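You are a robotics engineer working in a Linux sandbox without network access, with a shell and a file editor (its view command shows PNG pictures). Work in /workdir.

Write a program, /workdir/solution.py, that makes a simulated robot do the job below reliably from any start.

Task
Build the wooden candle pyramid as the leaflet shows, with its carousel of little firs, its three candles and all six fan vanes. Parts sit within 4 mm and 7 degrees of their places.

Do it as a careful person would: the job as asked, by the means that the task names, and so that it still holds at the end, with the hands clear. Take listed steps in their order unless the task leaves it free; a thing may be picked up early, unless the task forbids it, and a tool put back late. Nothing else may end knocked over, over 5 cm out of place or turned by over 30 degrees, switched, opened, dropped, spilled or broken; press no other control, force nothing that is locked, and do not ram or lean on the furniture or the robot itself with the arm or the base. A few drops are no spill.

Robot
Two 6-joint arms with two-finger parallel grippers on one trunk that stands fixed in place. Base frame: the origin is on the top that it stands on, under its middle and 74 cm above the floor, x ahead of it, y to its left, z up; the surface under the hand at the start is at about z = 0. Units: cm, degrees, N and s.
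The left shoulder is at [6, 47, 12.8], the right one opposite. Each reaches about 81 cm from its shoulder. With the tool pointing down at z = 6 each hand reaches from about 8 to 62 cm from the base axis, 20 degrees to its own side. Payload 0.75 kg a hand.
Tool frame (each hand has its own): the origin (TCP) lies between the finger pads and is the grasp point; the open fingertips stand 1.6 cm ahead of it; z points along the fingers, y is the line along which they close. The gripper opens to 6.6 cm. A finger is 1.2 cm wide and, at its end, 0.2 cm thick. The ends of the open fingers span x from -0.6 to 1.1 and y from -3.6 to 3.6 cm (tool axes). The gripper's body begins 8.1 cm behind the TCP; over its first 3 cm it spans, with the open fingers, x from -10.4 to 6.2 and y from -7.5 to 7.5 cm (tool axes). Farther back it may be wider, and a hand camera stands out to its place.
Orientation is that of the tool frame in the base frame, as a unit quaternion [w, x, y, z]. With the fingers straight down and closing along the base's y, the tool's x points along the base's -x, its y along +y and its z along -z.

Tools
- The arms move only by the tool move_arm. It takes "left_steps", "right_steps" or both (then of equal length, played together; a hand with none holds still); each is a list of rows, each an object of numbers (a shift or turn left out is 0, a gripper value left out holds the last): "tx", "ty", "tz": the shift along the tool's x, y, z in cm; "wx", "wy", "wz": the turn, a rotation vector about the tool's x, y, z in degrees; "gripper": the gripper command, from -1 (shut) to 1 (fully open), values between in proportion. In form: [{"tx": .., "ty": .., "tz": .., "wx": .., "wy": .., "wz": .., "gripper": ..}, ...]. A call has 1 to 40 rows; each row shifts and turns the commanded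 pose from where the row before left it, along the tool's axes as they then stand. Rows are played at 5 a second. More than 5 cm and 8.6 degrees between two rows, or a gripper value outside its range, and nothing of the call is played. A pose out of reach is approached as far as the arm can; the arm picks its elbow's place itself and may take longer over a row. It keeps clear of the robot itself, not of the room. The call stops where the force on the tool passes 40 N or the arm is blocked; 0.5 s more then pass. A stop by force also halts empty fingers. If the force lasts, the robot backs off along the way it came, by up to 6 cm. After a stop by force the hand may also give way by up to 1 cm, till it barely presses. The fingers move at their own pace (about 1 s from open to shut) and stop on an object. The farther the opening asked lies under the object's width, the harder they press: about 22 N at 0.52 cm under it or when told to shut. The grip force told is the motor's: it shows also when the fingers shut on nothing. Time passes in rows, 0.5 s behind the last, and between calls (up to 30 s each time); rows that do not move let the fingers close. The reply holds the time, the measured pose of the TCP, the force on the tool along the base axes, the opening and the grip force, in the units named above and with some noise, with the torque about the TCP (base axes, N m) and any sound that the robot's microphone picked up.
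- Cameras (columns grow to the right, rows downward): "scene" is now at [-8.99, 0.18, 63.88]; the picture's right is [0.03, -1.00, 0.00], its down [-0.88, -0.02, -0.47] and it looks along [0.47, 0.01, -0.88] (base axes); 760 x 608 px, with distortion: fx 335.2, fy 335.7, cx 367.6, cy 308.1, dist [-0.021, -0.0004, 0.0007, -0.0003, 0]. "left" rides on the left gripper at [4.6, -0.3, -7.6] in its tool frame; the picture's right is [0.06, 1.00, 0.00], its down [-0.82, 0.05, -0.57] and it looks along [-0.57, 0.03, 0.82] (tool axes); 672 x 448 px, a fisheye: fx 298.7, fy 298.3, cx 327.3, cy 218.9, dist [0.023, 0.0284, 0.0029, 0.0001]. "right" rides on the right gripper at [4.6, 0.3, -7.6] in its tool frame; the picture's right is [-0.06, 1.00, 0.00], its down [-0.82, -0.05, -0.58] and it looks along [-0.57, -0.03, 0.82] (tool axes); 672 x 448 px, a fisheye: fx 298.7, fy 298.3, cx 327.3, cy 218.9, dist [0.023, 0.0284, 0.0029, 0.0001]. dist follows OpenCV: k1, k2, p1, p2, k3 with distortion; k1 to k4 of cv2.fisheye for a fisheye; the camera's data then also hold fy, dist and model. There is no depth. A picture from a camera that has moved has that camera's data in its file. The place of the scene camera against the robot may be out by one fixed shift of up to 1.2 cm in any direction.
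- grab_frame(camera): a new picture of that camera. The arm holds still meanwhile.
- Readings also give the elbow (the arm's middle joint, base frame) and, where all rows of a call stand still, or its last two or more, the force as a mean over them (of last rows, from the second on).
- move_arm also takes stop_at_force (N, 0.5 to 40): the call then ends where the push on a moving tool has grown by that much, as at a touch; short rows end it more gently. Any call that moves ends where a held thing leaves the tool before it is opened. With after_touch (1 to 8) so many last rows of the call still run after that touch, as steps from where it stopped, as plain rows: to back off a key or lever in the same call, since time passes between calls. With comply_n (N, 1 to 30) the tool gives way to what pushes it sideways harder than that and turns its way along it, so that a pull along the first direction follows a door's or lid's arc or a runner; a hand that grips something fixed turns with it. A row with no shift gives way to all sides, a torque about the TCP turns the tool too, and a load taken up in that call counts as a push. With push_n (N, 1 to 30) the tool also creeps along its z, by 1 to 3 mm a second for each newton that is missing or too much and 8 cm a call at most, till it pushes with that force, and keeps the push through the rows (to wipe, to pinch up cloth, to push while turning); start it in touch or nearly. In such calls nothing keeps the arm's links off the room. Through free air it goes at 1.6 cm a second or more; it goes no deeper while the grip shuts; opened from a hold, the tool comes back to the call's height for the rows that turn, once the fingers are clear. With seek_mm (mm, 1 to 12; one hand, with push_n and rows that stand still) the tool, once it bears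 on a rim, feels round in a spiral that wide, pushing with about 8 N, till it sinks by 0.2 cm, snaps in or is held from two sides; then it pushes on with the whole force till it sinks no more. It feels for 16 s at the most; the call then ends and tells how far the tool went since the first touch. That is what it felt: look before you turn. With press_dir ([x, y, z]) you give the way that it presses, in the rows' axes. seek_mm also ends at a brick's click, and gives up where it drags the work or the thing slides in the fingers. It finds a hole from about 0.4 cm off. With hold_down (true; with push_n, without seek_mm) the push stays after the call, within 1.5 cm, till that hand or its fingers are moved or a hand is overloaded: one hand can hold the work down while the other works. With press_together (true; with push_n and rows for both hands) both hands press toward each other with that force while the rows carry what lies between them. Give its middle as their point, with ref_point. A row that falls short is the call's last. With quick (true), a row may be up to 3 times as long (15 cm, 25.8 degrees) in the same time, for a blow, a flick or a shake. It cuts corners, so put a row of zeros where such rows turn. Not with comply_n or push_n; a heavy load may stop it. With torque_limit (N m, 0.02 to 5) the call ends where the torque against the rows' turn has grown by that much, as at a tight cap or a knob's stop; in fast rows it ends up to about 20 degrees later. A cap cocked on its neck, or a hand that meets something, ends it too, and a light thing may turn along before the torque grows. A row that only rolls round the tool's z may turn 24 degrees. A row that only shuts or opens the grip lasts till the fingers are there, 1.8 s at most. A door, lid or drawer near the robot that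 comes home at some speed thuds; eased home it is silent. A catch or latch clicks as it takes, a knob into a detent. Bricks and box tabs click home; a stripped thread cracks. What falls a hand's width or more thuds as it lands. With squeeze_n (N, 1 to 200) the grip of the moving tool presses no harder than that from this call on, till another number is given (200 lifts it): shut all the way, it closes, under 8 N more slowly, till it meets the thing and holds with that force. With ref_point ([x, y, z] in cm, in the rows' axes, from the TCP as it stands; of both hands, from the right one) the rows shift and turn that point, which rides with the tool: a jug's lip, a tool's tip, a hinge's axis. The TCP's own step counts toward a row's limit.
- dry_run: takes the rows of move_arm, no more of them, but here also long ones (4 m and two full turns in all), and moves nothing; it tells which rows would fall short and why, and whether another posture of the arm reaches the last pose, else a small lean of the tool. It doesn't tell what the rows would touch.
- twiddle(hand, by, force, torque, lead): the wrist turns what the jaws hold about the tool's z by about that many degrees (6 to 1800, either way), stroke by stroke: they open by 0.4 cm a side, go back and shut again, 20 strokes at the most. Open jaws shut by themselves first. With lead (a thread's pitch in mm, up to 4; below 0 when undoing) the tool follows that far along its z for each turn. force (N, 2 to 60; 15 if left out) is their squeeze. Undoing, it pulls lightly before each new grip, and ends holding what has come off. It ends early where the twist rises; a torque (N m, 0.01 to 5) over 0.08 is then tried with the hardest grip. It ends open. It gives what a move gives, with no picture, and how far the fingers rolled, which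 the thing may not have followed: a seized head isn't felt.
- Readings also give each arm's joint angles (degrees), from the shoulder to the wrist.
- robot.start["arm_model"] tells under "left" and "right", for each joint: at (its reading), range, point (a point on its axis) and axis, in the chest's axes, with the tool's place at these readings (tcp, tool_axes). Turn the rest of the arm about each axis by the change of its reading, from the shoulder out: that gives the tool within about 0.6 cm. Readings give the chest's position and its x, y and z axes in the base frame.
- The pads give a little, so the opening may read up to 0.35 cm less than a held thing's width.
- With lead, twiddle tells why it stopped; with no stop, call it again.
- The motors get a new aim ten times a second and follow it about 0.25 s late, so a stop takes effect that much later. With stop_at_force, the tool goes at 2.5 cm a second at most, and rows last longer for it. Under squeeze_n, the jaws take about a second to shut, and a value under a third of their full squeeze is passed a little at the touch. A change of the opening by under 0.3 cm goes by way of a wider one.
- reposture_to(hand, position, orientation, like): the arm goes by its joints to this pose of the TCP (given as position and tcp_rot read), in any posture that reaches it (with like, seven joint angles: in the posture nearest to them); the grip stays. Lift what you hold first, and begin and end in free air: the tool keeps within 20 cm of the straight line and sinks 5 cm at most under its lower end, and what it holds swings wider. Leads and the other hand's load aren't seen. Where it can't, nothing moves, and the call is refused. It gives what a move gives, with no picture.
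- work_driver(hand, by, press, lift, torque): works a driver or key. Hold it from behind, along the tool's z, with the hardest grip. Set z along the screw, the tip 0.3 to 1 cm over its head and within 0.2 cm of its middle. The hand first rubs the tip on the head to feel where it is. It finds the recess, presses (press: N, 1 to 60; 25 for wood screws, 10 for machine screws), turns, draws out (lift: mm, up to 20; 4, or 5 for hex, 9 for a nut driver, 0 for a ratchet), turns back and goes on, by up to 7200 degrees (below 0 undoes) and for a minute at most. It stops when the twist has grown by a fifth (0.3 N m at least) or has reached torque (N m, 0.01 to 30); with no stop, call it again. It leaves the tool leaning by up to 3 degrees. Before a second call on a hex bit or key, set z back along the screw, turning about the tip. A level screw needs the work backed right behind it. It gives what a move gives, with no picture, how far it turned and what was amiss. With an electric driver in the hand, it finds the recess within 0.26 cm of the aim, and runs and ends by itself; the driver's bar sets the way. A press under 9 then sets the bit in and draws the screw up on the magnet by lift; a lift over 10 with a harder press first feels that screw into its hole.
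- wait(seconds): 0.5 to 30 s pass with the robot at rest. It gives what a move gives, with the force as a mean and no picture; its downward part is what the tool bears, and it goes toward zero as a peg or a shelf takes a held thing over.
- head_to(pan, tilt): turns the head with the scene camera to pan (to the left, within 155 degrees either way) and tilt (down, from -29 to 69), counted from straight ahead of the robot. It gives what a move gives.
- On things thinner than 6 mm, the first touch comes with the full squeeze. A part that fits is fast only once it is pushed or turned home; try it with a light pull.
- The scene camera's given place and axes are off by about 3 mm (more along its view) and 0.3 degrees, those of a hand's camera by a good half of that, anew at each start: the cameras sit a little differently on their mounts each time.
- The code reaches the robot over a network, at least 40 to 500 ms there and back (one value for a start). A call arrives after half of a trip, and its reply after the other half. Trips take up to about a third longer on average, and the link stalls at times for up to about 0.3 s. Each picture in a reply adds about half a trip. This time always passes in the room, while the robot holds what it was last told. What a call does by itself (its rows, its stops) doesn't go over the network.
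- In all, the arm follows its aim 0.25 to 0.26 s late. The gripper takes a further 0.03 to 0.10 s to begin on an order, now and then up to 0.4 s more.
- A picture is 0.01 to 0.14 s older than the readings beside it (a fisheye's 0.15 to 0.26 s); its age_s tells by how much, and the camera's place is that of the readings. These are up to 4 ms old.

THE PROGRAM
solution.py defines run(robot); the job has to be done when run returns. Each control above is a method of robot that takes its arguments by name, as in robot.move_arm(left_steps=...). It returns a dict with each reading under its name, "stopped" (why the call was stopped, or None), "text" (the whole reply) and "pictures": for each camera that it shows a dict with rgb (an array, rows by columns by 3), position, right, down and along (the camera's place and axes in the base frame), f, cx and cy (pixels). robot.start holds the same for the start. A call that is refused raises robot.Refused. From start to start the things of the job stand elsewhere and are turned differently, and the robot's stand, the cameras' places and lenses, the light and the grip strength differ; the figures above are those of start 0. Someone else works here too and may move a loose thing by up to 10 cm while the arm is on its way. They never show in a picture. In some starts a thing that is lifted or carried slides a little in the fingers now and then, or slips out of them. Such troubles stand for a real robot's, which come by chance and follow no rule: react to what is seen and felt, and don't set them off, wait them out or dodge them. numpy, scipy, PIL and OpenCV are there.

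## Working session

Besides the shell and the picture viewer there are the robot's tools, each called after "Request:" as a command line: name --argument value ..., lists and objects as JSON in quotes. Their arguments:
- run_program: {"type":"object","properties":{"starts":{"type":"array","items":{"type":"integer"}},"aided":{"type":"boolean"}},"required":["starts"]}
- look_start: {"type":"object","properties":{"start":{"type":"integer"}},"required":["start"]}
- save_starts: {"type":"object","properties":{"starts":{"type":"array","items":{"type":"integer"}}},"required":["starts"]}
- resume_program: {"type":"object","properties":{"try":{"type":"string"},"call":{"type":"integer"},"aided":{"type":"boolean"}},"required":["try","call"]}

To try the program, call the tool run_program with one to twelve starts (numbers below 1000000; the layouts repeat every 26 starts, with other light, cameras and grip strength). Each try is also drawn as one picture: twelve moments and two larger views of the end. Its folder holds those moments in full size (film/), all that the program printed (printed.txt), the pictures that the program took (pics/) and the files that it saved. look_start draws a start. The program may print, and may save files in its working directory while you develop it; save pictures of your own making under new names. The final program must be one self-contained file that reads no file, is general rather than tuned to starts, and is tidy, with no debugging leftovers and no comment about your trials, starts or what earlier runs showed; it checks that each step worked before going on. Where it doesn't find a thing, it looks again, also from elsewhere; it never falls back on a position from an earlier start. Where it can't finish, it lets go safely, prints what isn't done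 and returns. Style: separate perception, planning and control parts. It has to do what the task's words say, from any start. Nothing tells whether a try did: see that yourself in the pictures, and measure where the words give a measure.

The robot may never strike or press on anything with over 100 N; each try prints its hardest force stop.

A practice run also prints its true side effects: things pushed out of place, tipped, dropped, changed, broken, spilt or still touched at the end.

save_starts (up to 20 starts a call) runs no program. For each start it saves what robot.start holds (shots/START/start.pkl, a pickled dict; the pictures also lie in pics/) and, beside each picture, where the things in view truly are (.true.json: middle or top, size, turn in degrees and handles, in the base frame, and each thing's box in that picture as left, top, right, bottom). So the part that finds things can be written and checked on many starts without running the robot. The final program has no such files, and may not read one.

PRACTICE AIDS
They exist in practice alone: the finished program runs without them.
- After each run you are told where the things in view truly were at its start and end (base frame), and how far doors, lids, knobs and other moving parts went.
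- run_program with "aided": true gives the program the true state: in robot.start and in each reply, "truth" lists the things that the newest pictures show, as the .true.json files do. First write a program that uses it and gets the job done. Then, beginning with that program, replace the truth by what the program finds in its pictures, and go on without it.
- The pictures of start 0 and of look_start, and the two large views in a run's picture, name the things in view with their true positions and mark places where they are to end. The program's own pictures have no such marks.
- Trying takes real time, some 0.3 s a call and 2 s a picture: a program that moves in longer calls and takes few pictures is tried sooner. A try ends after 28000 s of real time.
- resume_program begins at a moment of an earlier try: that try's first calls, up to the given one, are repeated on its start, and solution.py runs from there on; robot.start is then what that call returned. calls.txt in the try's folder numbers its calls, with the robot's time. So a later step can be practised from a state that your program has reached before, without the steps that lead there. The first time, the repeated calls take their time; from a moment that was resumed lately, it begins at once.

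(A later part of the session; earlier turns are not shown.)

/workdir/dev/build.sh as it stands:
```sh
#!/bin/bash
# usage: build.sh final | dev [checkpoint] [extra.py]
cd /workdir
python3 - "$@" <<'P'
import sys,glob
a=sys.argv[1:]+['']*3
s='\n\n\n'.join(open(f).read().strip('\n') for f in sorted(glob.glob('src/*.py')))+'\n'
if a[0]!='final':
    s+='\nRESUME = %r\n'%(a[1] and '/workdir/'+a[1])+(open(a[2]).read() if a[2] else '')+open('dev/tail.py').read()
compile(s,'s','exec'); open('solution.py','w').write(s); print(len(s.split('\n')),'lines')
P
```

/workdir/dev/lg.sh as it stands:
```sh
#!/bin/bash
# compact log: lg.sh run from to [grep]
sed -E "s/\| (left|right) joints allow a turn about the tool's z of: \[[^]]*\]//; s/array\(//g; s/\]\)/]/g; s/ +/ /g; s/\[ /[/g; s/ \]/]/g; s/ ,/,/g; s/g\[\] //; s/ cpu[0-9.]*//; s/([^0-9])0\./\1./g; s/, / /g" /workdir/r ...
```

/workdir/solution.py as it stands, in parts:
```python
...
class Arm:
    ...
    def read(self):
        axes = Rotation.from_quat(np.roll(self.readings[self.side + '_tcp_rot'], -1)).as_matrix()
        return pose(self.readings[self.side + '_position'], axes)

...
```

```bash
cd /workdir; cat src/00_head.py src/60_arm.py src/70_steps.py
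```

```text
"""Builds the wooden candle pyramid with two arms, in the order of its leaflet."""

from functools import lru_cache
from itertools import combinations, compress, islice, product

import cv2
import numpy as np
from scipy.linalg import block_diag
from scipy.ndimage import gaussian_filter1d, maximum_filter1d
from scipy.optimize import linear_sum_assignment
from scipy.spatial import ConvexHull, cKDTree
from scipy.spatial.transform import Rotation
# ======================================================================================
# Control 1: one arm
# ======================================================================================

JOINT_NUDGE = np.array([0.4, 0.4, 0.4, 1.0, 1.0, 1.0])      # the least turn that a joint repeats well
PAD_GIVE = 0.12         # by how much the opening reads less than a held part's width
EMPTY = 0.15            # the opening under which the fingers hold nothing


class Setback(Exception):
    """A step did not work out and has to be planned anew."""


class Arm:
    """One arm: what it reads, what it was last told, and its ways of moving."""

    halo = 0.12

    def __init__(self, robot, side, readings):
        self.robot, self.side, self.readings = robot, side, readings
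        start = robot.start
        self.kin = Kinematics(start['arm_model'][side], start['chest position'])
        self.trim = Link(np.eye(4), TRIM_SPREAD)
        self.aim = self.read
        self.mount = Link(inverse(self.read) @ camera_pose(start['pictures'][side]),
                          (0.25, 0.25, 0.25, 0.35, 0.35, 0.35))

    @property
    def read(self):
        axes = Rotation.from_quat(np.roll(self.readings[self.side + '_tcp_rot'], -1)).as_matrix()
        return pose(self.readings[self.side + '_position'], axes)

    @property
    def width(self):
        return self.readings[self.side + '_gripper_width']

    @property
    def joints(self):
        return self.kin.solve(self.pose)

    @property
    def chain(self):
        return self.kin.chain(self.kin.read_joints(self.read)) + [self.trim]

    @property
    def pose(self):
        return chain_pose(self.chain)

    @property
    def shape(self):
        return hand_shape(round(self.width, 2))

    def readings_for(self, joints):
        """What the joints would read with the hand truly in this posture."""
        return self.kin.solve(self.kin.forward(joints) @ inverse(self.trim.pose)) - self.kin.bias

    def lag(self, joints):
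        """By how much friction holds each joint back; the shoulder's grows with the reach."""
        reach = np.linalg.norm((self.kin.forward(joints)[:3, 3] - self.kin.shoulder)[:2])
        return np.array([0.25, 0.08 + 0.012 * reach, 0.45, 0.25, 0.22, 0.35])

    def send(self, aims, width=None):
        """Play one row for each aim, or more where a step is too long."""
        rows, starts = [], []
        for aim in aims:
            step = step_between(self.aim, aim)
            pieces = int(max(np.linalg.norm(step[:3]) / 4.95, np.linalg.norm(step[3:]) / 8.5)) + 1
            for left in range(pieces, 0, -1):
                step = step_between(self.aim, aim) / left
                starts.append(self.aim)
                self.aim = nudged(self.aim, step)
                rows.append(dict(zip(('tx', 'ty', 'tz', 'wx', 'wy', 'wz'), step.round(5).tolist())))
        if width is not None:
            rows[len(rows) // 3]['gripper'] = float(np.clip(2 * width / OPEN - 1, -1, 1))
        for first in range(0, len(rows), 40):
            try:
                reply = self.robot.move_arm(**{self.side + '_steps': rows[first:first + 40]})
            except self.robot.Refused as refusal:
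                self.aim = starts[first]
                raise Setback(refusal) from refusal
            self.readings.update(reply)
            if reply['stopped']:
                self.aim = self.read
                raise Setback(reply['stopped'])

    def follow(self, path, width=None, free=True):
        """Lead the joints along a path of true angles, each aimed ahead by what friction takes.

        In free air, the error that remains is made up for in the moves that follow.
        """
        kin = self.kin
        here = kin.read_joints(self.read)
        lead = np.clip((kin.read_joints(self.aim) - here) / self.lag(here), -1, 1)
        aims = []
        for joints in map(self.readings_for, path):
            lead = np.clip(lead + 5 * (joints - here) / JOINT_NUDGE, -1, 1)
            aims.append(kin.read_hand(joints + lead * self.lag(joints)))
            here = joints
        self.send(aims, width)
        if free:
            miss = here - kin.read_joints(self.read)
            self.aim = kin.read_hand(kin.read_joints(self.aim) - miss + np.clip(0.3 * miss, -0.2, 0.2))

    def line(self, goal, pace=1.0, start=None):
        """The path of a straight move, at so many cm a row."""
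        start = self.pose if start is None else start
        step = step_between(start, goal)
        count = int(max(np.linalg.norm(step[:3]), np.linalg.norm(step[3:]) / 5) / pace) + 1
        return [self.kin.solve(nudged(start, step * i / count)) for i in range(1, count + 1)]

    def travel(self, waypoints, width=None):
        """Swing by the joints through waypoints, easing in and out at each."""
        path, here = [], self.joints
        for joints in waypoints:
            cruise = max(int(np.ceil(duration(self.kin, here, joints) - 1.3)), 0)
            shares = np.cumsum([0.5] + [1] * cruise + [0.6, 0.2])
            path += [here + (joints - here) * share for share in shares / shares[-1]]
            here = joints
        self.trim = Link(np.eye(4), TRIM_SPREAD)
        self.follow(path + [here] * 3, width)
        if not near(self.pose, self.kin.forward(here), 2.5, 6):
            raise Setback(f'the {self.side} arm did not get there')

    def reach(self, goal, width=None, within=0.15):
        """Move straight to a pose nearby, and once more if friction left the hand off it."""
        for _ in range(2):
            self.follow(self.line(goal) + [self.kin.solve(goal)], width)
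            if np.linalg.norm(goal[:3, 3] - self.pose[:3, 3]) < within:
                break

    def settle(self, goal, point, within, rounds=3):
        """Bring a point of the hand exactly over where it is at a goal pose, ready to go down.

        Joints that stick come to rest alike after like moves, so the same short approach is
        repeated with the last error taken off.
        """
        target = self.kin.solve(goal)
        ahead = self.kin.solve(shifted(goal, -Z)) - target
        run_up = np.where(ahead < 0, -1, 1) * np.maximum(JOINT_NUDGE, 0.4 * np.abs(ahead))
        for _ in range(rounds):
            self.follow(self.line(self.kin.forward(target - run_up))
                        + [target - share * run_up for share in (1, 0.5, 0)])
            miss = apply(goal, point) - apply(self.pose, point)
            if np.hypot(*miss[:2]) < within and abs(miss[2]) < 0.25:
                break
        return miss

    def stir(self, centre):
        """Circle round a pose in a widening spiral, and come back to it."""
        self.follow([self.kin.solve(shifted(centre, polar(radius, 60 * i)))
                     for i, radius in enumerate([*np.linspace(0.15, 0.45, 12), 0, 0])], free=False)

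    def shut(self):
        self.send([self.aim], 0)

    def let_go(self, width):
        """Stop pressing on anything, and then open to this width."""
        self.send([self.read] * 3, width)
# ======================================================================================
# Control 2: the steps that move one part
# ======================================================================================

PARKS = {'left': (25, 43, 28), 'right': (25, -36, 28)}
GAP = 0.45              # how far before its socket a part is lined up
PRESS = 0.9             # how far beyond a touch the soft arm is aimed to press lightly
HOME = 0.2              # how far above its seat a part still counts as home
PEG = 1.3               # the length of a pillar's peg


def sideways(step):
    return np.hypot(step[0], step[1])


class Hands:
    """Moves parts with one hand while the other one's camera watches."""

    def __init__(self, arms, world, eyes, planner):
        self.arms, self.world, self.eyes, self.planner = arms, world, eyes, planner

    def other(self, arm):
        return self.arms[arm is self.arms[0]]

    def can_go(self, arm, hand, width=None):
        """Travel to a hand pose, if there is a free way."""
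        route = self.planner.space(arm).route(arm.kin.solve(hand), max(arm.width, width or 0))
        if route and not (near(hand, arm.pose, 0.3, 1) and abs((width or arm.width) - arm.width) < 0.5):
            arm.travel(route, width)
        return bool(route)

    def go(self, arm, hand, width=None):
        """Travel to a hand pose, with the other arm parked first if it bars the way."""
        other = self.other(arm)
        if not (self.can_go(arm, hand, width) or
                self.can_go(other, self.parking(other)) and self.can_go(arm, hand, width)):
            self.planner.failed.append(hand)
            raise Setback(f'the {arm.side} arm has no free way')

    def parking(self, arm):
        place = np.array(PARKS[arm.side], float)
        return pose(place, rot(heading(place - arm.kin.shoulder) * Z) @ rot(180 * Y))

    def park(self, *arms):
        for arm in arms:
            self.go(arm, self.parking(arm))

    def make_way(self, move):
        """Park the idle arm if it stands in the way of a move."""
        helper = self.other(move.arm)
        if min(self.planner.space_beside(helper, move).clearance(helper.joints, helper.width)) < 2.5:
            self.park(helper)

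    def watch(self, move):
        """Let the idle hand watch a move's end if it can; gives the arms that will see it."""
        helper = self.other(move.arm)
        if any(self.can_go(helper, hand, OPEN)
               for hand in islice(self.planner.watch_poses(helper, move), 4)):
            return [move.arm, helper]
        self.make_way(move)
        return [move.arm]

    def peek(self, arm, spots, distances, subject=None):
        """A view of some points from a hand that goes there for it; None if it cannot."""
        hands = islice(self.planner.lookouts(arm, spots, distances, subject), 3)
        if not self.world.on(arm) and any(self.can_go(arm, hand, OPEN) for hand in hands):
            return self.eyes.look(arm)
        return None

    def examine(self, thing):
        """Look at a thing from near, with either hand in turn, and forget it if it is not there."""
        for arm in self.arms:
            self.park(self.other(arm))
            view = self.peek(arm, thing.sample, (20, 28), thing)
            if view and self.eyes.confirm(view, thing):
                return
        self.world.forget(thing)
        raise Setback(f'a {thing.kind.name} is not in its place')

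    def approach(self, move):
        """Stand off from a part, planning the move anew each time that it is seen from near."""
        part = move.part
        for _ in range(4):
            arm = move.arm
            self.make_way(move)
            self.go(arm, backed(move.hands[0]), viewing_width(move.width))
            if not self.eyes.confirm(self.eyes.look(arm), part):
                self.world.forget(part)
                self.world.refuted.append(part)
                raise Setback(f'the {part.kind.name} is not where it was')
            move = self.planner.next_move(part.kind, [part])
            if not move:
                break
            if move.arm is arm and near(backed(move.hands[0]), arm.pose, 1.5, 13):
                return move
        raise Setback(f'the {part.kind.name} cannot be taken as it lies')

    def pick(self, move):
        move = self.approach(move)
        arm, part = move.arm, move.part
        self.grasp(move, move.hands[0], move.start.where)
        part.meant_for = move.goal.socket
        arm.follow(arm.line(shifted(arm.pose, move.start.rise * Z), 0.6))
        self.check_hold(part, [arm])

    def grasp(self, move, hand, where):
        """Advance to a hand pose and shut on the move's part, which should then be in this pose."""
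        arm, part = move.arm, move.part
        arm.reach(backed(hand, STANDOFF - 1), approach_width(move.width), 0.3)
        arm.reach(hand)
        if near(hand, arm.pose, 0.7, 6):
            arm.shut()
        if abs(arm.width + PAD_GIVE - move.width) > 0.2 + 0.08 * move.width:
            self.planner.failed.append(hand)
            self.leave(arm, approach_width(max(move.width, arm.width)))
            raise Setback(f'the fingers missed the {part.kind.name}')
        part.put(arm.pose @ inverse(hand) @ where, IN_HAND, arm, about=arm.pose @ PADS)

    def check_hold(self, part, watchers, marks=()):
        """See how a part sits in the fingers, and where it is against some other things."""
        views = [self.eyes.look(arm) for arm in watchers]
        supports = self.eyes.measure(views, [part, *marks])
        if part.host.width < EMPTY:
            raise Setback(f'the {part.kind.name} has left the fingers')
        for thing, seen in zip([part, *marks[:1]], supports):
            if seen < 0.6 * SEEN:
                raise Setback(f'the {thing.kind.name} is not seen where it should be')

    def leave(self, arm, width):
        arm.let_go(width)
        arm.follow(arm.line(backed(arm.pose)))

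    def deliver(self, part, shelve=False):
        """Set a held part into its socket, or else lay it down to be taken in a better way."""
        move = self.planner.delivery(part, shelve)
        if not move:
            raise Setback(f'the {part.kind.name} cannot be set down as it is held')
        self.make_way(move)
        self.go(move.arm, shifted(move.hands[0], move.goal.rise * Z))
        if move.goal.socket:
            self.fit_in(move, self.watch(move))
        else:
            self.lay_down(move)

    def lay_down(self, move):
        arm, part = move.arm, move.part
        self.check_hold(part, [arm])
        down = just_over_table(part, part.pose) @ inverse(part.link.pose)
        arm.follow(arm.line(down, 0.5), free=False)
        part.put(part.pose, PROPPED)
        self.leave(arm, viewing_width(move.width))
        if not self.eyes.confirm(self.eyes.look(arm), part):
            self.world.forget(part)

    def fit_in(self, move, watchers):
        """Bring a part home and let it go; if the fingers kept it short, take it higher up for the rest."""
        for regrips in (2, 1, 0):
            self.bring_home(move, watchers)
            hand = move.arm.pose
            self.release(move, watchers)
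            if self.height(move) < HOME or not regrips:
                break
            self.grasp(move, shifted(hand, min(self.height(move) + 0.1, 0.5) * Z), move.part.pose)

    def release(self, move, watchers):
        """Let a part go in its socket, and see how it sits there."""
        part, socket, short = move.part, move.goal.socket, self.height(move)
        short *= short > HOME
        part.put(self.stations(move)[-1] @ pose(short / 2 * Z) @ socket.droop,
                 socket.spread + short * np.eye(6)[2], move.goal.host, socket)
        self.leave(move.arm, parting_width(move.width))
        if self.eyes.measure([self.eyes.look(watcher) for watcher in watchers], [part])[0] <= SEEN:
            self.examine(part)

    def height(self, move):
        """How far a move's part is above its seat."""
        return step_between(self.stations(move)[-1], move.part.pose)[2]

    def stations(self, move):
        """The poses in which a part meets what it goes into or onto, and then its pose at home."""
        part, socket = move.part, move.goal.socket
        home = nearest_twin(move.goal.host.pose @ socket.pose, part.pose,
                            ROUND if socket.turns else part.kind.symmetry)
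        if part.kind is YOKE:
            tip = apply(self.world.built(SPINDLE)[0].pose, 2 * SPINDLE.shape.middle)
            return [pose(tip, home[:3, :3]), home @ pose(PEG * Z), home]
        return [home @ pose(socket.travel * Z), home]

    def ahead(self, move):
        """The stations that the part has yet to pass, the last one being its home."""
        *gates, home = self.stations(move)
        steps = [step_between(gate, move.part.pose) for gate in gates]
        return [gate for gate, step in zip(gates, steps)
                if step[2] > -ENTERED or sideways(step) > 1] + [home]

    def bring_home(self, move, watchers):
        """Look, line up and push by turns, until the part is home, or nearly so and goes no further."""
        arm, part, before = move.arm, move.part, np.inf
        nearly = np.clip(move.goal.socket.travel / 2, 1, 3)
        marks = [move.goal.host] + (self.world.built(SPINDLE, PILLAR) if part.kind is YOKE else [])
        for _ in range(10):
            self.check_hold(part, watchers, marks)
            (station, *further), height = self.ahead(move), self.height(move)
            if not further and (height < HOME or before - 0.1 < height < nearly):
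                return
            if not further or self.line_up(part, station):
                self.push(move)
            before = height
        self.planner.failed.append(arm.pose)
        raise Setback(f'the {part.kind.name} does not go in')

    def line_up(self, part, gate):
        """Bring a part just before a gate; tells whether it is there without another look."""
        arm, ready = part.host, gate @ pose(GAP * Z)
        hand, miss = ready @ inverse(part.link.pose), step_between(ready, part.pose)
        if sideways(miss) > 2 or not near(ready, part.pose, 9, 14) or arm.kin.slack(arm.kin.solve(hand)) < -4:
            raise Setback(f'the {part.kind.name} is far from where it was meant to be')
        if miss[2] < 0.1 - GAP:
            arm.follow(arm.line(shifted(arm.pose, (0.4 - miss[2]) * Z)))
            return False
        if sideways(miss) < 0.06 and near(ready, part.pose, 0.3, 1.5):
            return True
        close = near(ready, part.pose, 0.8, 3)
        miss = arm.settle(hand, part.link.pose[:3, 3], 0.07 if close else 0.2)
        return close and sideways(miss) < 0.2

    def push(self, move):
        """Press a part on through its next station, stirring it round if it does not yield."""
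        arm, part = move.arm, move.part
        station, *further = self.ahead(move)
        grasp = inverse(part.link.pose)
        pressed = station @ pose(-(PRESS if further else 0.5 * PRESS) * Z) @ grasp
        through = -ENTERED - 0.05 if further else 1
        arm.follow(arm.line(pressed, 0.3 if further else 0.8), free=False)
        if step_between(station, part.pose)[2] > through:
            arm.stir(shifted(pressed, (arm.pose[2, 3] - PRESS - pressed[2, 3]) * Z))
        if len(further) == 1 and step_between(station, part.pose)[2] < through:
            self.push(move)

    def disengage(self):
        """After a setback: see whether a hand still has its part, and draw part and hands clear."""
        for part in self.world.on(*self.arms):
            arm = part.host
            arm.shut()
            gates = [host.pose @ socket.pose @ pose(socket.travel * Z)
                     for host, socket in self.world.vacancies(part.kind)]
            rise = HOVER + max([0] + [gate[2, 3] - part.pose[2, 3] for gate in gates
                                      if sideways(step_between(gate, part.pose)) < 6])
            arm.follow(arm.line(shifted(arm.pose, rise * Z), 0.8))
            if arm.width < EMPTY:
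                self.world.forget(part)
        for arm in self.arms:
            if way := self.planner.space(arm).escape():
                arm.travel(way)
```

```bash
cd /workdir; cat src/80_job.py src/12_kinematics.py
```

```text
# ======================================================================================
# Control 3: the job
# ======================================================================================

HEAD_VIEWS = ((12, 58), (45, 55), (-30, 55))        # pan and tilt
SEARCH_SPOTS = {'left': ((45, 38), (48, 15), (25, 25), (20, 5)),
                'right': ((45, -25), (52, -3), (25, -20), (20, 0))}
PATIENCE = 10           # tries without progress after which the job is given up


class Builder:
    def __init__(self, robot):
        self.robot, readings = robot, dict(robot.start)
        self.arms = [Arm(robot, side, readings) for side in PARKS]
        self.world = World()
        self.eyes = Eyes(robot, self.arms, self.world)
        self.planner = Planner(self.arms, self.world)
        self.hands = Hands(self.arms, self.world, self.eyes, self.planner)

    def head_views(self):
        for pan, tilt in HEAD_VIEWS:
            self.robot.head_to(pan=pan, tilt=tilt)
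            yield self.eyes.look()

    def views(self):
        """Views of the table: the head's with the hands clear, and then the hands' own."""
        self.hands.park(*self.arms)
        yield from self.head_views()
        for arm in self.arms:
            for spot in SEARCH_SPOTS[arm.side]:
                if view := self.hands.peek(arm, np.array([[*spot, 0.5]]), (34, 40)):
                    yield view
            self.hands.park(arm)

    def prepare(self):
        """Take the arms out of the picture, survey the table and calibrate the arms on it."""
        for arm in self.arms:
            raised = shifted(arm.pose, max(PARKS[arm.side][2] - arm.pose[2, 3], 0) * Z)
            arm.travel([arm.kin.limited(arm.kin.solve(hand))
                        for hand in (raised, self.hands.parking(arm))])
        for survey in self.head_views():
            self.eyes.discover(survey)
            if self.world.of(BASE):
                break
        else:
            raise Setback('the base is not found')
        views = [survey]
        for arm in self.arms:
            views += self.calibrate(arm, views)
        self.world.forget(*self.world.loose(DISC, FIR, VANE))   # the head will now place them better

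    def calibrate(self, arm, others):
        """Calibrate an arm on views of its own, together with other views; gives its own."""
        views = []
        for joints in self.planner.calibration_poses(arm, 5):
            if self.hands.can_go(arm, arm.kin.forward(joints)):
                view = self.eyes.look(arm)
                if self.eyes.register(arm, view, first=not views):
                    views.append(view)
                    self.eyes.calibrate(others + views)
        self.hands.park(arm)
        while len(views) >= 3:
            worst = max(views, key=self.eyes.discord)
            if self.eyes.discord(worst) < 1:
                return views
            views.remove(worst)
            self.eyes.calibrate(others + views)
        raise Setback(f'the {arm.side} hand does not see the base well')

    def inspect(self):
        """See whether all is in its place, and look on from elsewhere while a part is not found."""
        for view in self.views():
            for thing in self.eyes.review(view):
                if thing in self.world.built(*LEAFLET):
                    self.hands.examine(thing)
            if not any(map(self.world.missing, LEAFLET)):
                break

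    def choose(self, kind):
        """The next move for a kind of part; while there is none, the parts are looked for afresh."""
        views = self.views()
        while not (move := self.planner.first_move(kind)):
            if not (view := next(views, None)):
                self.world.forget(*self.world.loose(kind))
                raise Setback(f'no {kind.name} is found that can be taken')
            self.eyes.review(view, doubtful=self.world.spare(kind))
        return move

    def advance(self, setbacks):
        """Take the next step of the leaflet, or what leads up to it."""
        kind, held = self.world.to_do()[0], self.world.on(*self.arms)
        if held:
            return self.hands.deliver(held[0], shelve=held[0].kind is not kind or setbacks % 3 == 0)
        move = self.choose(kind)
        self.hands.pick(move)
        self.hands.deliver(move.part)

    def proceed(self, setbacks):
        """Go on by a step, with a look at everything at the outset, after a setback and at the end."""
        if setbacks or not self.world.built(*LEAFLET):
            self.hands.disengage()
            self.inspect()
        if self.world.to_do():
            self.advance(setbacks)
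        if not self.world.to_do():
            self.inspect()

    def build(self):
        """Go through the leaflet for as long as there is progress."""
        tries = setbacks = most = 0
        while tries < PATIENCE:
            worked = persevere(lambda: self.proceed(setbacks), 1)
            if worked and not self.world.to_do():
                return
            if len(self.world.built(*LEAFLET)) > most:
                tries, setbacks, most = 0, 0, len(self.world.built(*LEAFLET))
            tries, setbacks = tries + 1, setbacks + (not worked)

    def stand_down(self):
        """Lay down whatever is held, and take the hands clear."""
        self.hands.disengage()
        for part in self.world.on(*self.arms):
            self.hands.deliver(part, shelve=True)
        self.hands.park(*self.arms)


def persevere(step, tries=4):
    """Repeat a step until it passes without a setback or a failed fit; tells whether it did."""
    for _ in range(tries):
        try:
            step()
            return True
        except (Setback, ValueError, cv2.error) as setback:
            print('Setback:', setback)
    return False


def run(robot):
    builder = Builder(robot)
    if persevere(builder.prepare):
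        builder.build()
    persevere(builder.stand_down)
    lacking = [f'{LEAFLET[kind] - len(builder.world.built(kind))} x {kind.name}'
               for kind in builder.world.to_do()]
    print('Not fitted: ' + ', '.join(lacking) if lacking else 'The pyramid is built.')


class Kinematics:
    """The joints of one arm, with the offsets by which their readings are out.

    Joint angles here are: azimuth, upper arm from upright, elbow bend, forearm roll,
    wrist bend, hand roll. "Read" poses are what the motors tell; "true" poses are
    where the hand really is.
    """

    AXES = (Z, Y, Y, Z, Y, Z)
    OFFSET_SPREAD = (1.5, 0.3, 0.5, 3.0, 3.0, 3.0)
    LOWEST = np.array([-170, -60, 21, -110, 14, -168])
    HIGHEST = np.array([170, 76, 152, 110, 121, 168])
    RESERVE = 0.55      # how far short of full stretch the arm always stays; a straight elbow can jam

    def __init__(self, model, chest):
        points = np.array(model['point'], float)
        self.shoulder = self.read_shoulder = np.asarray(chest, float) + points[1]
        self.upper = np.linalg.norm(points[3] - points[1])
        self.fore = np.linalg.norm(points[5] - points[3])
        self.hand = np.linalg.norm(model['tcp'] - points[5])
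        self.offsets = [Link(np.eye(4), np.r_[[0.005] * 3, 0.01 + spread * axis])
                        for axis, spread in zip(self.AXES, self.OFFSET_SPREAD)]
        self.foot = Link(pose(self.shoulder), (0.3, 0.3, 0.3, 0.01, 0.01, 0.01))
        self.bias = np.zeros(6)

    def adopt_offsets(self):
        """Take over the fitted offsets for the conversions between read and true."""
        self.shoulder = self.foot.pose[:3, 3].copy()
        self.bias = np.array([rotvec(link.pose[:3, :3]) @ axis
                              for link, axis in zip(self.offsets, self.AXES)])
        for link, axis, angle in zip(self.offsets, self.AXES, self.bias):
            link.pose = turn(axis * angle)

    def stages(self, joints):
        places = (self.shoulder, 0 * Z, self.upper * Z, self.fore * Z, 0 * Z, self.hand * Z)
        return [pose(place, rot(axis * angle))
                for place, axis, angle in zip(places, self.AXES, joints)]

    def forward(self, joints):
        return np.linalg.multi_dot(self.stages(joints))

    def read_joints(self, hand):
        """The joint readings that go with a read hand pose."""
        return self.solve(shifted(hand, self.shoulder - self.read_shoulder), 0)

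    def read_hand(self, joints):
        return shifted(self.forward(joints), self.read_shoulder - self.shoulder)

    def chain(self, joints):
        """Links from the room to the true hand at these joint readings."""
        stages = [turn(joints[0] * Z)] + self.stages(joints)[1:]
        return [self.foot] + [link for stage, offset in zip(stages, self.offsets)
                              for link in (Link(stage), offset)]

    def solve(self, hands, reserve=RESERVE):
        """The joint angles for one or many hand poses; out of reach, the arm points their way."""
        wrist = hands[..., :3, 3] - self.hand * hands[..., :3, 2] - self.shoulder
        span = np.linalg.norm(wrist, axis=-1)
        azimuth, lean = np.arctan2(wrist[..., 1], wrist[..., 0]), np.arccos(wrist[..., 2] / span)
        span = np.minimum(span, self.upper + self.fore - reserve)
        first, second = (np.arccos(np.clip((a * a + span ** 2 - b * b) / (2 * a * span), -1, 1))
                         for a, b in ((self.upper, self.fore), (self.fore, self.upper)))
        across = np.stack([-np.sin(azimuth), np.cos(azimuth), 0 * azimuth], -1)
        slope = (lean + second)[..., None]
        along = np.sin(slope) * np.cross(across, Z) + np.cos(slope) * Z
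        rest = np.stack([np.cross(across, along), across, along], -2) @ hands[..., :3, :3]
        return np.stack([azimuth, lean - first, first + second,
                         np.arctan2(rest[..., 1, 2], rest[..., 0, 2]),
                         np.arccos(np.clip(rest[..., 2, 2], -1, 1)),
                         np.arctan2(rest[..., 2, 1], -rest[..., 2, 0])], -1) / RAD

    def slack(self, joints):
        """By how many degrees these true joint angles stay inside the limits."""
        return np.minimum(joints - self.bias - self.LOWEST, self.HIGHEST - joints + self.bias).min(-1)

    def limited(self, joints):
        return np.clip(joints, self.LOWEST + self.bias + 2, self.HIGHEST + self.bias - 2)

    def strain(self, hands):
        """A cost for awkward hand poses, infinite for those out of reach."""
        joints = self.solve(hands)
        slack = self.slack(joints)
        cost = (np.clip(1 - slack / 22, 0, 1) ** 2 + 0.3 * (joints[..., 3] / 90) ** 2
                + 0.2 * (joints[..., 5] / 170) ** 2)
        return np.where(slack > 0, cost, np.inf)
```

```bash
cd /workdir/dev; ./lg.sh 023_start326 0 140 | cut -c1-260 | sed -n 45,190p
```

```text
[24 79s] miss [.04 .07 -.04] dq [-.2 .29 -.43 .38 .22 -.53]
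[25 79s] register right True support .74
[25 79s] calibrate [[.47 -.09 .08 -.56 1.36 -2.04] [.11 .13 -.2 .14 .24 -.1]] trim [.03 -. -. .09 -.26 -.05] TRUE [34.8 6.3 1.8] tilt0 yaw-92.0 z[.0 3.6] est[34.69 6.5 1.83]
[26 86s] mv r n15 F[2.5 1.8 1.8] w6.60 gf.0 at [24.9 -36.06 27.97]
[26 86s] miss [.1 .06 .03] dq [1.07 .21 -.23 -1.18 -.01 1.1]
[26 86s] FORGET fir@[18.5 30.72 -.] tilt.1 yaw-0
[26 86s] FORGET fir@[43.79 45.68 .] tilt.0 yaw0
[26 86s] FORGET fir@[28.44 16.68 .6] tilt71.8 yaw-133
[26 86s] FORGET vane@[11.41 25.35 .2] tilt32.2 yaw-97
[26 86s] FORGET vane@[9.34 9.54 .2] tilt32.3 yaw-66
[26 86s] FORGET vane@[28.21 38.42 .2] tilt32.3 yaw48
[26 86s] FORGET vane@[54.34 36.74 .2] tilt32.4 yaw59
[26 86s] FORGET disc@[10.64 -9.27 .] tilt.1 yaw43
[27 88s] mv l n6 F[-1.4 -.7 .5] w6.60 gf.0 at [25.01 43.04 27.99]
[27 88s] miss [-.01 -.04 .01] dq [.04 -.02 -.01 -.16 -. .32]
[28 90s] mv r n6 F[-1.6 -1.5 -1.5] w6.60 gf.0 at [25.15 -36.11 27.94]
[28 90s] miss [-.15 .11 .06] dq [.24 -.21 .04 .23 .03 .04]
[30 91s] discover ['fir@[17.82 30.17 -.] tilt.2 yaw0' 'fir@[42.78 45.05 .] tilt.1 yaw0' 'fir@[27.49 16.64 1.56] tilt103.2 yaw75' 'vane@[10.85 24.9 .2] tilt32.2 yaw-97' 'vane@[8.8 9.16 .2] tilt32.4 yaw-66' 'vane@[27.47 37.82 .2] tilt32.2 yaw49' 'vane@[53.38 36.
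[30 91s] review [] []
[30 91s] ===== spindle 1 0
[30 91s] plan spindle@[42.58 -12.34 .63] tilt1.8 yaw81 right w.80 cost .59 to [34.69 6.5 .4] q [[31. 40. 70. 34. 68. -91.] [62. 46. 60. -3. 44. 5.]]
[31 101s] mv r n18 g[.15] F[-5.8 -2.1 .2] w3.79 gf.1 at [43.65 -14.32 11.75]
[31 101s] miss [-.05 -.08 .48] dq [-.17 -.72 .37 .37 -.07 -.77]
[32 101s] measure ['spindle@[42.64 -12.33 .64] tilt2.0 yaw81 .75'] trims [[-.04 .01 -.04 .1 -.13 -.06]] TRUE [42.8 -12.7 9.4] tilt1 yaw-100.0 z[.6 18.1] est[42.8 -12.59 9.38]
[32 101s] measure ['spindle@[42.65 -12.34 .64] tilt2.0 yaw81 .75'] trims [[-.03 . -.04 .09 -.12 -.06]] TRUE [42.8 -12.7 9.4] tilt1 yaw-100.0 z[.6 18.1] est[42.81 -12.6 9.38]
[32 101s] confirm True spindle@[42.65 -12.34 .64] tilt2.0 yaw81 moved .13
[32 101s] plan spindle@[42.65 -12.34 .64] tilt2.0 yaw81 right w.80 cost .15 to [34.69 6.5 .4] q [[31. 39. 71. 34. 67. -93.] [62. 46. 60. -3. 44. 5.]]
[33 103s] mv r n2 g[-.42] F[6.3 3.3 -1.1] w1.90 gf.1 at [43.43 -14.11 11.22]
[33 103s] miss [-.05 .03 .14] dq [.13 -.27 .1 -.18 -.13 .52]
[34 105s] mv r n4 F[.3 .3 1.6] w1.90 gf.1 at [42.72 -12.49 8.82]
[34 105s] miss [.09 -.11 -.01] dq [-.15 -.1 .19 .03 -.21 .07]
[35 106s] mv r n1 g[-1.0] F[1.1 -1.2 3.6] w.67 gf33.5 at [42.72 -12.49 8.78]
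[36 108s] mv r n6 F[.8 .1 -4.0] w.67 gf32.7 at [42.58 -12.67 12.09]
[36 108s] miss [.14 .17 .2] dq [.02 .07 -.42 .23 -.07 -.06]
[37 108s] measure ['spindle@[42.4 -12.51 3.79] tilt1.7 yaw81 .74'] trims [[. . . . . .]] TRUE [42.6 -12.8 12.6] tilt1 yaw-99.0 z[3.9 21.4] est[42.59 -12.68 12.53]
[37 108s] hold w.67 moved in hand [-.02 -.04 -.07 -.2 -. .]
[37 108s] delivery spindle@[42.4 -12.51 3.79] tilt1.7 yaw81 right w.79 cost .00 to [34.69 6.5 .4] q [[62. 46. 60. -3. 44. 5.]]
[37 108s] CARRY x3 lofty 2.5 1 [2.96 3.]
[38 112s] mv r n19 F[.5 -.6 1.3] w.67 gf33.1 at [34.72 6.49 12.79]
[38 112s] miss [-.03 .02 .36] dq [-.31 -.47 .26 1.29 -.36 -.8]
[39 116s] mv l n16 g[1.0] F[1.0 -.5 2.1] w6.60 gf.0 at [26.76 13.83 13.3]
[39 116s] miss [-.15 -.2 .2] dq [-.27 -.09 -.32 -.56 .13 -.17]
[39 116s] watch 2 [26.76 13.83 13.3]
[41 116s] measure ['spindle@[34.65 6.25 4.48] tilt1.5 yaw28 .71' 'base@[34.71 6.48 .] tilt.0 yaw59 .71'] trims [[.01 .03 .01 .09 -.21 -.03] [-.04 . -.02 -.04 -.04 .01]] TRUE [34.8 6.3 13.2] tilt1 yaw-152.0 z[4.4 22.0] est[34.66 6.48 13.23]
[41 116s] hold w.67 moved in hand [-.13 -.04 .11 -.27 .9 .]
[41 116s] rel 2 [-.16 -.17 1.08 -1.28 .74 .]
[42 118s] mv r n4 F[1.0 -.4 1.6] w.67 gf33.1 at [34.87 6.46 11.94]
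[42 118s] miss [-.15 .03 .06] dq [.14 -.1 .04 . .08 .24]
[43 120s] mv r n4 F[.3 .8 1.1] w.67 gf32.9 at [34.75 6.37 12.04]
[43 120s] miss [-.03 .12 -.04] dq [.13 .16 -.17 -.19 -.09 .06]
[44 121s] mv r n4 F[-.3 .8 .8] w.67 gf32.8 at [34.8 6.47 12.02]
[44 121s] miss [-.08 .02 -.02] dq [.15 -.03 .09 -.31 -.06 .68]
[44 121s] settled [-.08 .03 -.02]
[44 121s] rel 2 [.06 -.07 .47 -.05 -. .]
[45 123s] mv r n5 F[1.3 -.4 .3] w.67 gf33.1 at [34.7 6.55 10.68]
[45 123s] miss [.02 -.05 -.02] dq [-.07 -.08 .19 .14 -.13 -.24]
[45 123s] rel 1 [.01 .05 2.12 -.02 -. .]
[46 124s] mv r n4 F[-.7 -.5 7.9] w.67 gf33.0 at [34.78 6.66 8.58]
[46 124s] miss [-.06 -.16 -.48] dq [-.12 .3 .16 .47 .24 -.54]
[46 124s] pushed [.23 .16 .03 .27 -.69 .] r n4 F[-.7 -.5 7.9] w.67 gf33.
[46 124s] pushed [.23 .16 .03 .27 -.69 .] r n4 F[-.7 -.5 7.9] w.67 gf33.
[48 124s] measure ['spindle@[34.66 6.46 .47] tilt1.9 yaw28 .68' 'base@[34.69 6.49 .] tilt.0 yaw59 .67'] trims [[.03 -.01 .05 .17 -.1 -.02] [-.02 -. -.03 -.09 -.17 -.01]] TRUE [35.0 6.5 9.2] tilt2 yaw-153.0 z[.4 17.9] est[34.84 6.68 9.21]
[48 124s] hold w.67 moved in hand [-.28 -.11 .07 -.9 2.34 .]
[48 124s] rel 1 [-.04 -.02 .06 -.74 1.71 .]
[49 126s] mv r n3 g[-.52] F[-.5 -.5 .0] w1.56 gf.0 at [34.77 6.63 8.54]
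[50 128s] mv r n5 F[3.8 6.7 -.8] w1.56 gf.1 at [33.65 4.86 12.01]
[50 128s] miss [.02 -. -.06] dq [-.1 .06 . .33 -.04 -.36]
[52 128s] measure ['spindle@[34.67 6.45 .45] tilt.1 yaw28 .70'] trims [[.02 . .05 -.03 -.18 -.06] [-.02 -. -.01 .06 -.13 .04]] TRUE [34.8 6.3 9.2] tilt0 yaw-153.0 z[.4 17.9] est[34.66 6.45 9.2]
[52 128s] FITTED spindle [-.03 -.01 .05 -.01 -.08 -.] TRUE [34.8 6.3 9.2] tilt0 yaw-153.0 z[.4 17.9] est[34.66 6.45 9.2]
[52 128s] ===== disc 1 0
[52 128s] plan disc@[10.16 -9.55 -.] tilt.2 yaw43 left w2.00 cost 1.82 to [34.66 6.45 3.45] q [[-74. 46. 78. -58. 42. 94.] [-39. 36. 88. -55. 54. 104.]]
[53 137s] mv r n17 F[2.3 1.4 3.4] w1.56 gf.1 at [24.69 -36.19 27.88]
[53 137s] miss [.31 .19 .12] dq [1.24 1.25 -1.17 -1.33 .75 1.02]
[54 142s] mv l n23 g[.52] F[-.2 -1.1 1.9] w4.99 gf.0 at [12.27 -7. 5.59]
[54 142s] miss [-.09 .07 .53] dq [.04 -.76 .51 -.71 .01 .51]
[55 142s] measure ['disc@[10.14 -9.56 .] tilt.1 yaw43 .51'] trims [[.01 -. -. -.01 .01 .02]] TRUE [10.2 -9.6 1.4] tilt0 yaw13.0 z[.0 2.8] est[10.14 -9.56 1.42]
[55 142s] measure ['disc@[10.13 -9.57 .] tilt.1 yaw43 .51'] trims [[.01 . . -. . .]] TRUE [10.2 -9.6 1.4] tilt0 yaw13.0 z[.0 2.8] est[10.13 -9.57 1.42]
[55 142s] confirm True disc@[10.13 -9.57 .] tilt.1 yaw43 moved .04
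[55 142s] plan disc@[10.13 -9.57 .] tilt.1 yaw43 left w2.00 cost 1.25 to [34.66 6.45 3.45] q [[-74. 46. 78. -58. 42. 94.] [-39. 36. 88. -55. 54. 104.]]
[56 147s] mv l n2 g[-.06] F[-.1 2.9 1.9] w3.10 gf.0 at [11.75 -7.52 5.22]
[56 147s] miss [-.05 .01 .19] dq [-.06 -.26 .05 .15 .02 -.28]
[57 148s] mv l n4 F[-1.5 6.2 2.3] w3.10 gf.0 at [10.56 -9.12 3.18]
[57 148s] miss [-.14 -.08 .11] dq [-.17 -.14 .18 -.51 -.33 -.09]
[58 149s] mv l n2 F[2.6 -7.0 -3.4] w3.10 gf.1 at [10.51 -9.2 3.17]
[58 149s] miss [-.09 . .12] dq [-.06 -.15 .09 -.17 .03 .13]
[59 150s] mv l n1 g[-1.0] F[1.9 -5.2 -.1] w1.87 gf32.7 at [10.46 -9.2 3.18]
[60 152s] mv l n3 F[-.1 .2 -4.2] w1.87 gf32.6 at [10.48 -9.14 4.58]
[60 152s] miss [-.02 -.06 .1] dq [.05 -.01 .03 -.62 .03 .83]
[61 152s] measure ['disc@[10.19 -9.52 1.46] tilt.5 yaw43 .53'] trims [[-. -. -. . . -.]] TRUE [10.2 -9.5 2.8] tilt1 yaw13.0 z[1.4 4.3] est[10.18 -9.53 2.87]
[61 152s] hold w1.87 moved in hand [-.04 -.03 .17 -.43 .09 .22]
[61 152s] delivery disc@[10.19 -9.52 1.46] tilt.5 yaw43 left w1.99 cost .87 to [34.66 6.45 3.45] q [[-39. 36. 87. -55. 55. 104.]]
[61 152s] CARRY x3 lofty 2.5 2 [3. 3.]
[62 155s] SETBACK stopped in row 9 (left hand): the held thing left the tool; the commanded pose is now the measured one | l n22 F[.5 .3 .5] w.00 gf25.3 stopped in row 9 (left hand): the held thing left the tool; the commanded pose is now the measured one stop
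[63 155s] mv l n1 g[-1.0] F[-.5 1.3 .9] w.00 gf25.6 at [12.95 -5.81 14.55]
[64 156s] mv l n2 F[-.1 -.3 -3.7] w.00 gf25.8 at [12.91 -5.7 15.29]
[64 156s] miss [.04 -.11 .76] dq [.02 -.53 -.45 . .14 -.21]
[64 156s] FORGET disc@[12.61 -6.07 12.16] tilt.7 yaw43
[65 162s] mv l n24 F[2.7 -.4 1.7] w.00 gf25.9 at [24.75 43.14 27.68]
[65 162s] miss [.25 -.14 .32] dq [-1.46 .39 -.9 1.19 .12 -1.15]
[66 164s] mv r n6 F[-2.7 -1.2 -3.6] w1.56 gf.1 at [25.09 -36.03 27.93]
[66 164s] miss [-.09 .03 .07] dq [-.08 -.04 -.11 .29 .23 -.26]
[68 165s] discover ['disc@[9.92 -8.93 -.] tilt.2 yaw52']
[68 165s] review [] []
[68 165s] ===== disc 1 1
[68 165s] plan disc@[9.92 -8.93 -.] tilt.2 yaw52 left w2.00 cost 1.56 to [34.66 6.45 3.45] q [[-70. 50. 77. -71. 55. 114.] [-35. 47. 74. -58. 77. 119.]]
[69 176s] mv l n31 g[.52] F[1.6 -1.3 1.6] w5.04 gf.1 at [13.08 -6.22 4.55]
[69 176s] miss [-.2 -.06 .86] dq [-.08 -.93 .34 -.76 .28 .42]
[70 176s] measure ['disc@[9.89 -8.98 -.] tilt.0 yaw52 .48'] trims [[-.01 . -. .01 . -.01]] TRUE [10.0 -8.9 1.4] tilt0 yaw22.0 z[.0 2.8] est[9.89 -8.98 1.41]
[70 176s] measure ['disc@[9.89 -8.97 -.] tilt.1 yaw52 .48'] trims [[-.01 . -.01 . -. -.]] TRUE [10.0 -8.9 1.4] tilt0 yaw22.0 z[.0 2.8] est[9.89 -8.97 1.41]
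[70 176s] confirm True disc@[9.89 -8.97 -.] tilt.1 yaw52 moved .05
[70 176s] plan disc@[9.89 -8.97 -.] tilt.1 yaw52 left w2.00 cost 1.06 to [34.66 6.45 3.45] q [[-70. 50. 77. -71. 54. 114.] [-35. 47. 74. -58. 77. 119.]]
[71 181s] mv l n3 g[-.06] F[.8 -1.0 -.9] w3.12 gf.0 at [12.22 -6.72 4.6]
[71 181s] miss [-.01 -.15 .26] dq [-.03 -.14 -.07 -.46 -.04 .15]
[72 182s] mv l n4 F[-2.3 6.0 1.6] w3.12 gf.0 at [10.38 -8.6 3.22]
[72 182s] miss [-.01 .06 -.04] dq [.1 .05 .22 -.48 .16 .04]
[73 183s] mv l n1 g[-1.0] F[-3.2 6.6 1.0] w1.78 gf33.0 at [10.38 -8.68 3.22]
[74 184s] mv l n3 F[-.8 .7 -4.7] w1.78 gf33.5 at [10.34 -8.59 4.54]
[74 184s] miss [.03 -.08 .18] dq [.04 -.05 -.16 -.16 .12 .23]
[75 184s] measure ['disc@[9.98 -8.94 1.38] tilt.1 yaw52 .61'] trims [[. -. -. . . -.]] TRUE [10.0 -8.9 2.7] tilt0 yaw21.0 z[1.3 4.2] est[9.98 -8.94 2.79]
[75 184s] hold w1.78 moved in hand [.12 -.02 .03 .21 .32 -.61]
[75 184s] delivery disc@[9.98 -8.94 1.38] tilt.1 yaw52 left w1.90 cost .77 to [34.66 6.45 3.45] q [[-35. 47. 75. -58. 76. 119.]]
[75 184s] CARRY x3 lofty 2.5 2 [3. 3.]
[76 188s] SETBACK stopped in row 14 (left hand): the held thing left the tool; the commanded pose is now the measured one | l n22 F[1.5 -2.8 2.0] w.00 gf23.9 stopped in row 14 (left hand): the held thing left the tool; the commanded pose is now the measured on
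[77 189s] mv l n1 g[-1.0] F[1.1 -2.6 3.1] w.00 gf23.4 at [26.73 -1.48 22.87]
[78 190s] mv l n2 F[-.5 .8 -2.5] w.00 gf23.6 at [26.62 -1.4 23.78]
[78 190s] miss [.11 -.08 .59] dq [-.01 -.3 -.7 .19 -.12 -.62]
[78 190s] FORGET disc@[26.16 -1.86 20.65] tilt2.7 yaw56
[79 196s] mv l n25 F[2.7 -.5 2.6] w.00 gf23.6 at [24.63 43.21 27.82]
[79 196s] miss [.37 -.21 .18] dq [-1.72 .81 -.88 1.28 .04 -.8]
[81 197s] discover ['disc@[17.32 -7.46 -.] tilt.1 yaw54']
[81 197s] review [] []
[81 197s] ===== disc 1 2
[81 197s] plan disc@[17.32 -7.46 -.] tilt.1 yaw54 left w2.00 cost 1.73 to [34.66 6.45 3.45] q [[-67. 43. 84. -61. 37. 94.] [-39. 36. 88. -55. 54. 104.]]
[82 209s] mv l n29 g[.52] F[.5 -1.8 2.7] w4.97 gf.0 at [18.9 -4.29 5.28]
[82 209s] miss [-.14 -.2 .84] dq [-.08 -.78 .01 -.87 .19 .09]
[83 209s] measure ['disc@[17.29 -7.47 .] tilt.1 yaw54 .60'] trims [[.01 .02 .02 -. -. -.01]] TRUE [17.3 -7.5 1.4] tilt0 yaw24.0 z[.0 2.8] est[17.28 -7.47 1.42]
[83 209s] measure ['disc@[17.27 -7.46 .] tilt.1 yaw54 .60'] trims [[.01 . .01 . . -.]] TRUE [17.3 -7.5 1.4] tilt0 yaw24.0 z[.0 2.8] est[17.27 -7.46 1.42]
[83 209s] confirm True disc@[17.27 -7.46 .] tilt.1 yaw54 moved .05
[83 209s] plan disc@[17.27 -7.46 .] tilt.1 yaw54 left w2.00 cost 1.26 to [34.66 6.45 3.45] q [[-67. 43. 84. -61. 37. 94.] [-39. 36. 88. -55. 54. 104.]]
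[84 213s] mv l n2 g[-.06] F[-1.8 5.7 .9] w3.07 gf.0 at [18.35 -5.03 5.18]
[84 213s] miss [.05 -.1 .23] dq [.14 -.13 .06 -.97 .02 .36]
[85 214s] mv l n4 F[-1.6 4.0 2.1] w3.07 gf.0 at [17.49 -7.03 3.23]
[85 214s] miss [-.01 -.01 .06] dq [-.06 -.09 -.04 .3 -.03 -.09]
[86 216s] mv l n1 g[-1.0] F[-1.5 5.7 1.7] w1.87 gf32.7 at [17.5 -7.06 3.23]
[87 217s] mv l n3 F[-.1 .7 -4.4] w1.87 gf33.6 at [17.48 -7. 4.53]
[87 217s] miss [.02 -.06 .2] dq [.01 -.17 .01 -.27 -.06 .57]
```

```bash
cd /workdir; dev/build.sh final; cp solution.py dev/final_1150.py; awk 'length>110{print FILENAME": "FNR": "length}' solution.py; python3 - <<'P'
import ast,re,collections
s=open('/workdir/solution.py').read(); t=ast.parse(s)
words=collections.Counter(re.findall(r'[A-Za-z_][A-Za-z_0-9]*',s))
uses=collections.Counter()
for n in ast.walk(t):
    if isinstance(n,ast.Name) and isinstance(n.ctx,ast.Load): uses[n.id]+=1
    if isinstance(n,ast.Attribute) and isinstance(n.ctx,ast.Load): uses[n.attr]+=1
for n in ast.walk(t):
    if isinstance(n,(ast.FunctionDef,ast.ClassDef)) and not uses[n.name] and not n.name.startswith('__'): print('unused def',n.name,n.lineno)
    if isinstance(n,ast.Name) and isinstance(n.ctx,ast.Store) and not uses[n.id] and n.id!='_': print('unused name',n.id,n.lineno)
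    if isinstance(n,ast.Attribute) and isinstance(n.ctx,ast.Store) and not uses[n.attr]: print('unused attr',n.attr,n.lineno)
    if isinstance(n,ast.alias) and not uses[(n.asname or n.name)]: print('unused import',n.name)
for f in ast.walk(t):
    if isinstance(f,ast.FunctionDef):
        loads={n.id for n in ast.walk(f) if isinstance(n,ast.Name) and isinstance(n.ctx,ast.Load)}
        for a in f.args.args:
            if a.arg not in loads and a.arg!='self': print('unused arg',f.name,a.arg)
        for n in ast.walk(f):
            if isinstance(n,ast.Name) and isinstance(n.ctx,ast.Store) and n.id not in loads and n.id!='_': print('unused local',f.name,n.id)
P
grep -nE "print\(|open\(|truth|pickle|imwrite|import " solution.py; grep -niE "#.*(start|trial|run |earlier|try|tries)" solution.py
```

```text
2696 lines
unused local subject view
3:from functools import lru_cache
4:from itertools import combinations, compress, islice, product
6:import cv2
7:import numpy as np
8:from scipy.linalg import block_diag
9:from scipy.ndimage import gaussian_filter1d, maximum_filter1d
10:from scipy.optimize import linear_sum_assignment
11:from scipy.spatial import ConvexHull, cKDTree
12:from scipy.spatial.transform import Rotation
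2684:            print('Setback:', setback)
2695:    print('Not fitted: ' + ', '.join(lacking) if lacking else 'The pyramid is built.')
16:# Geometry: poses are 4 x 4 matrices, lengths are in cm and angles in degrees
435:ROUND = 0               # the symmetry of a turned part
2558:PATIENCE = 10           # tries without progress after which the job is given up
```

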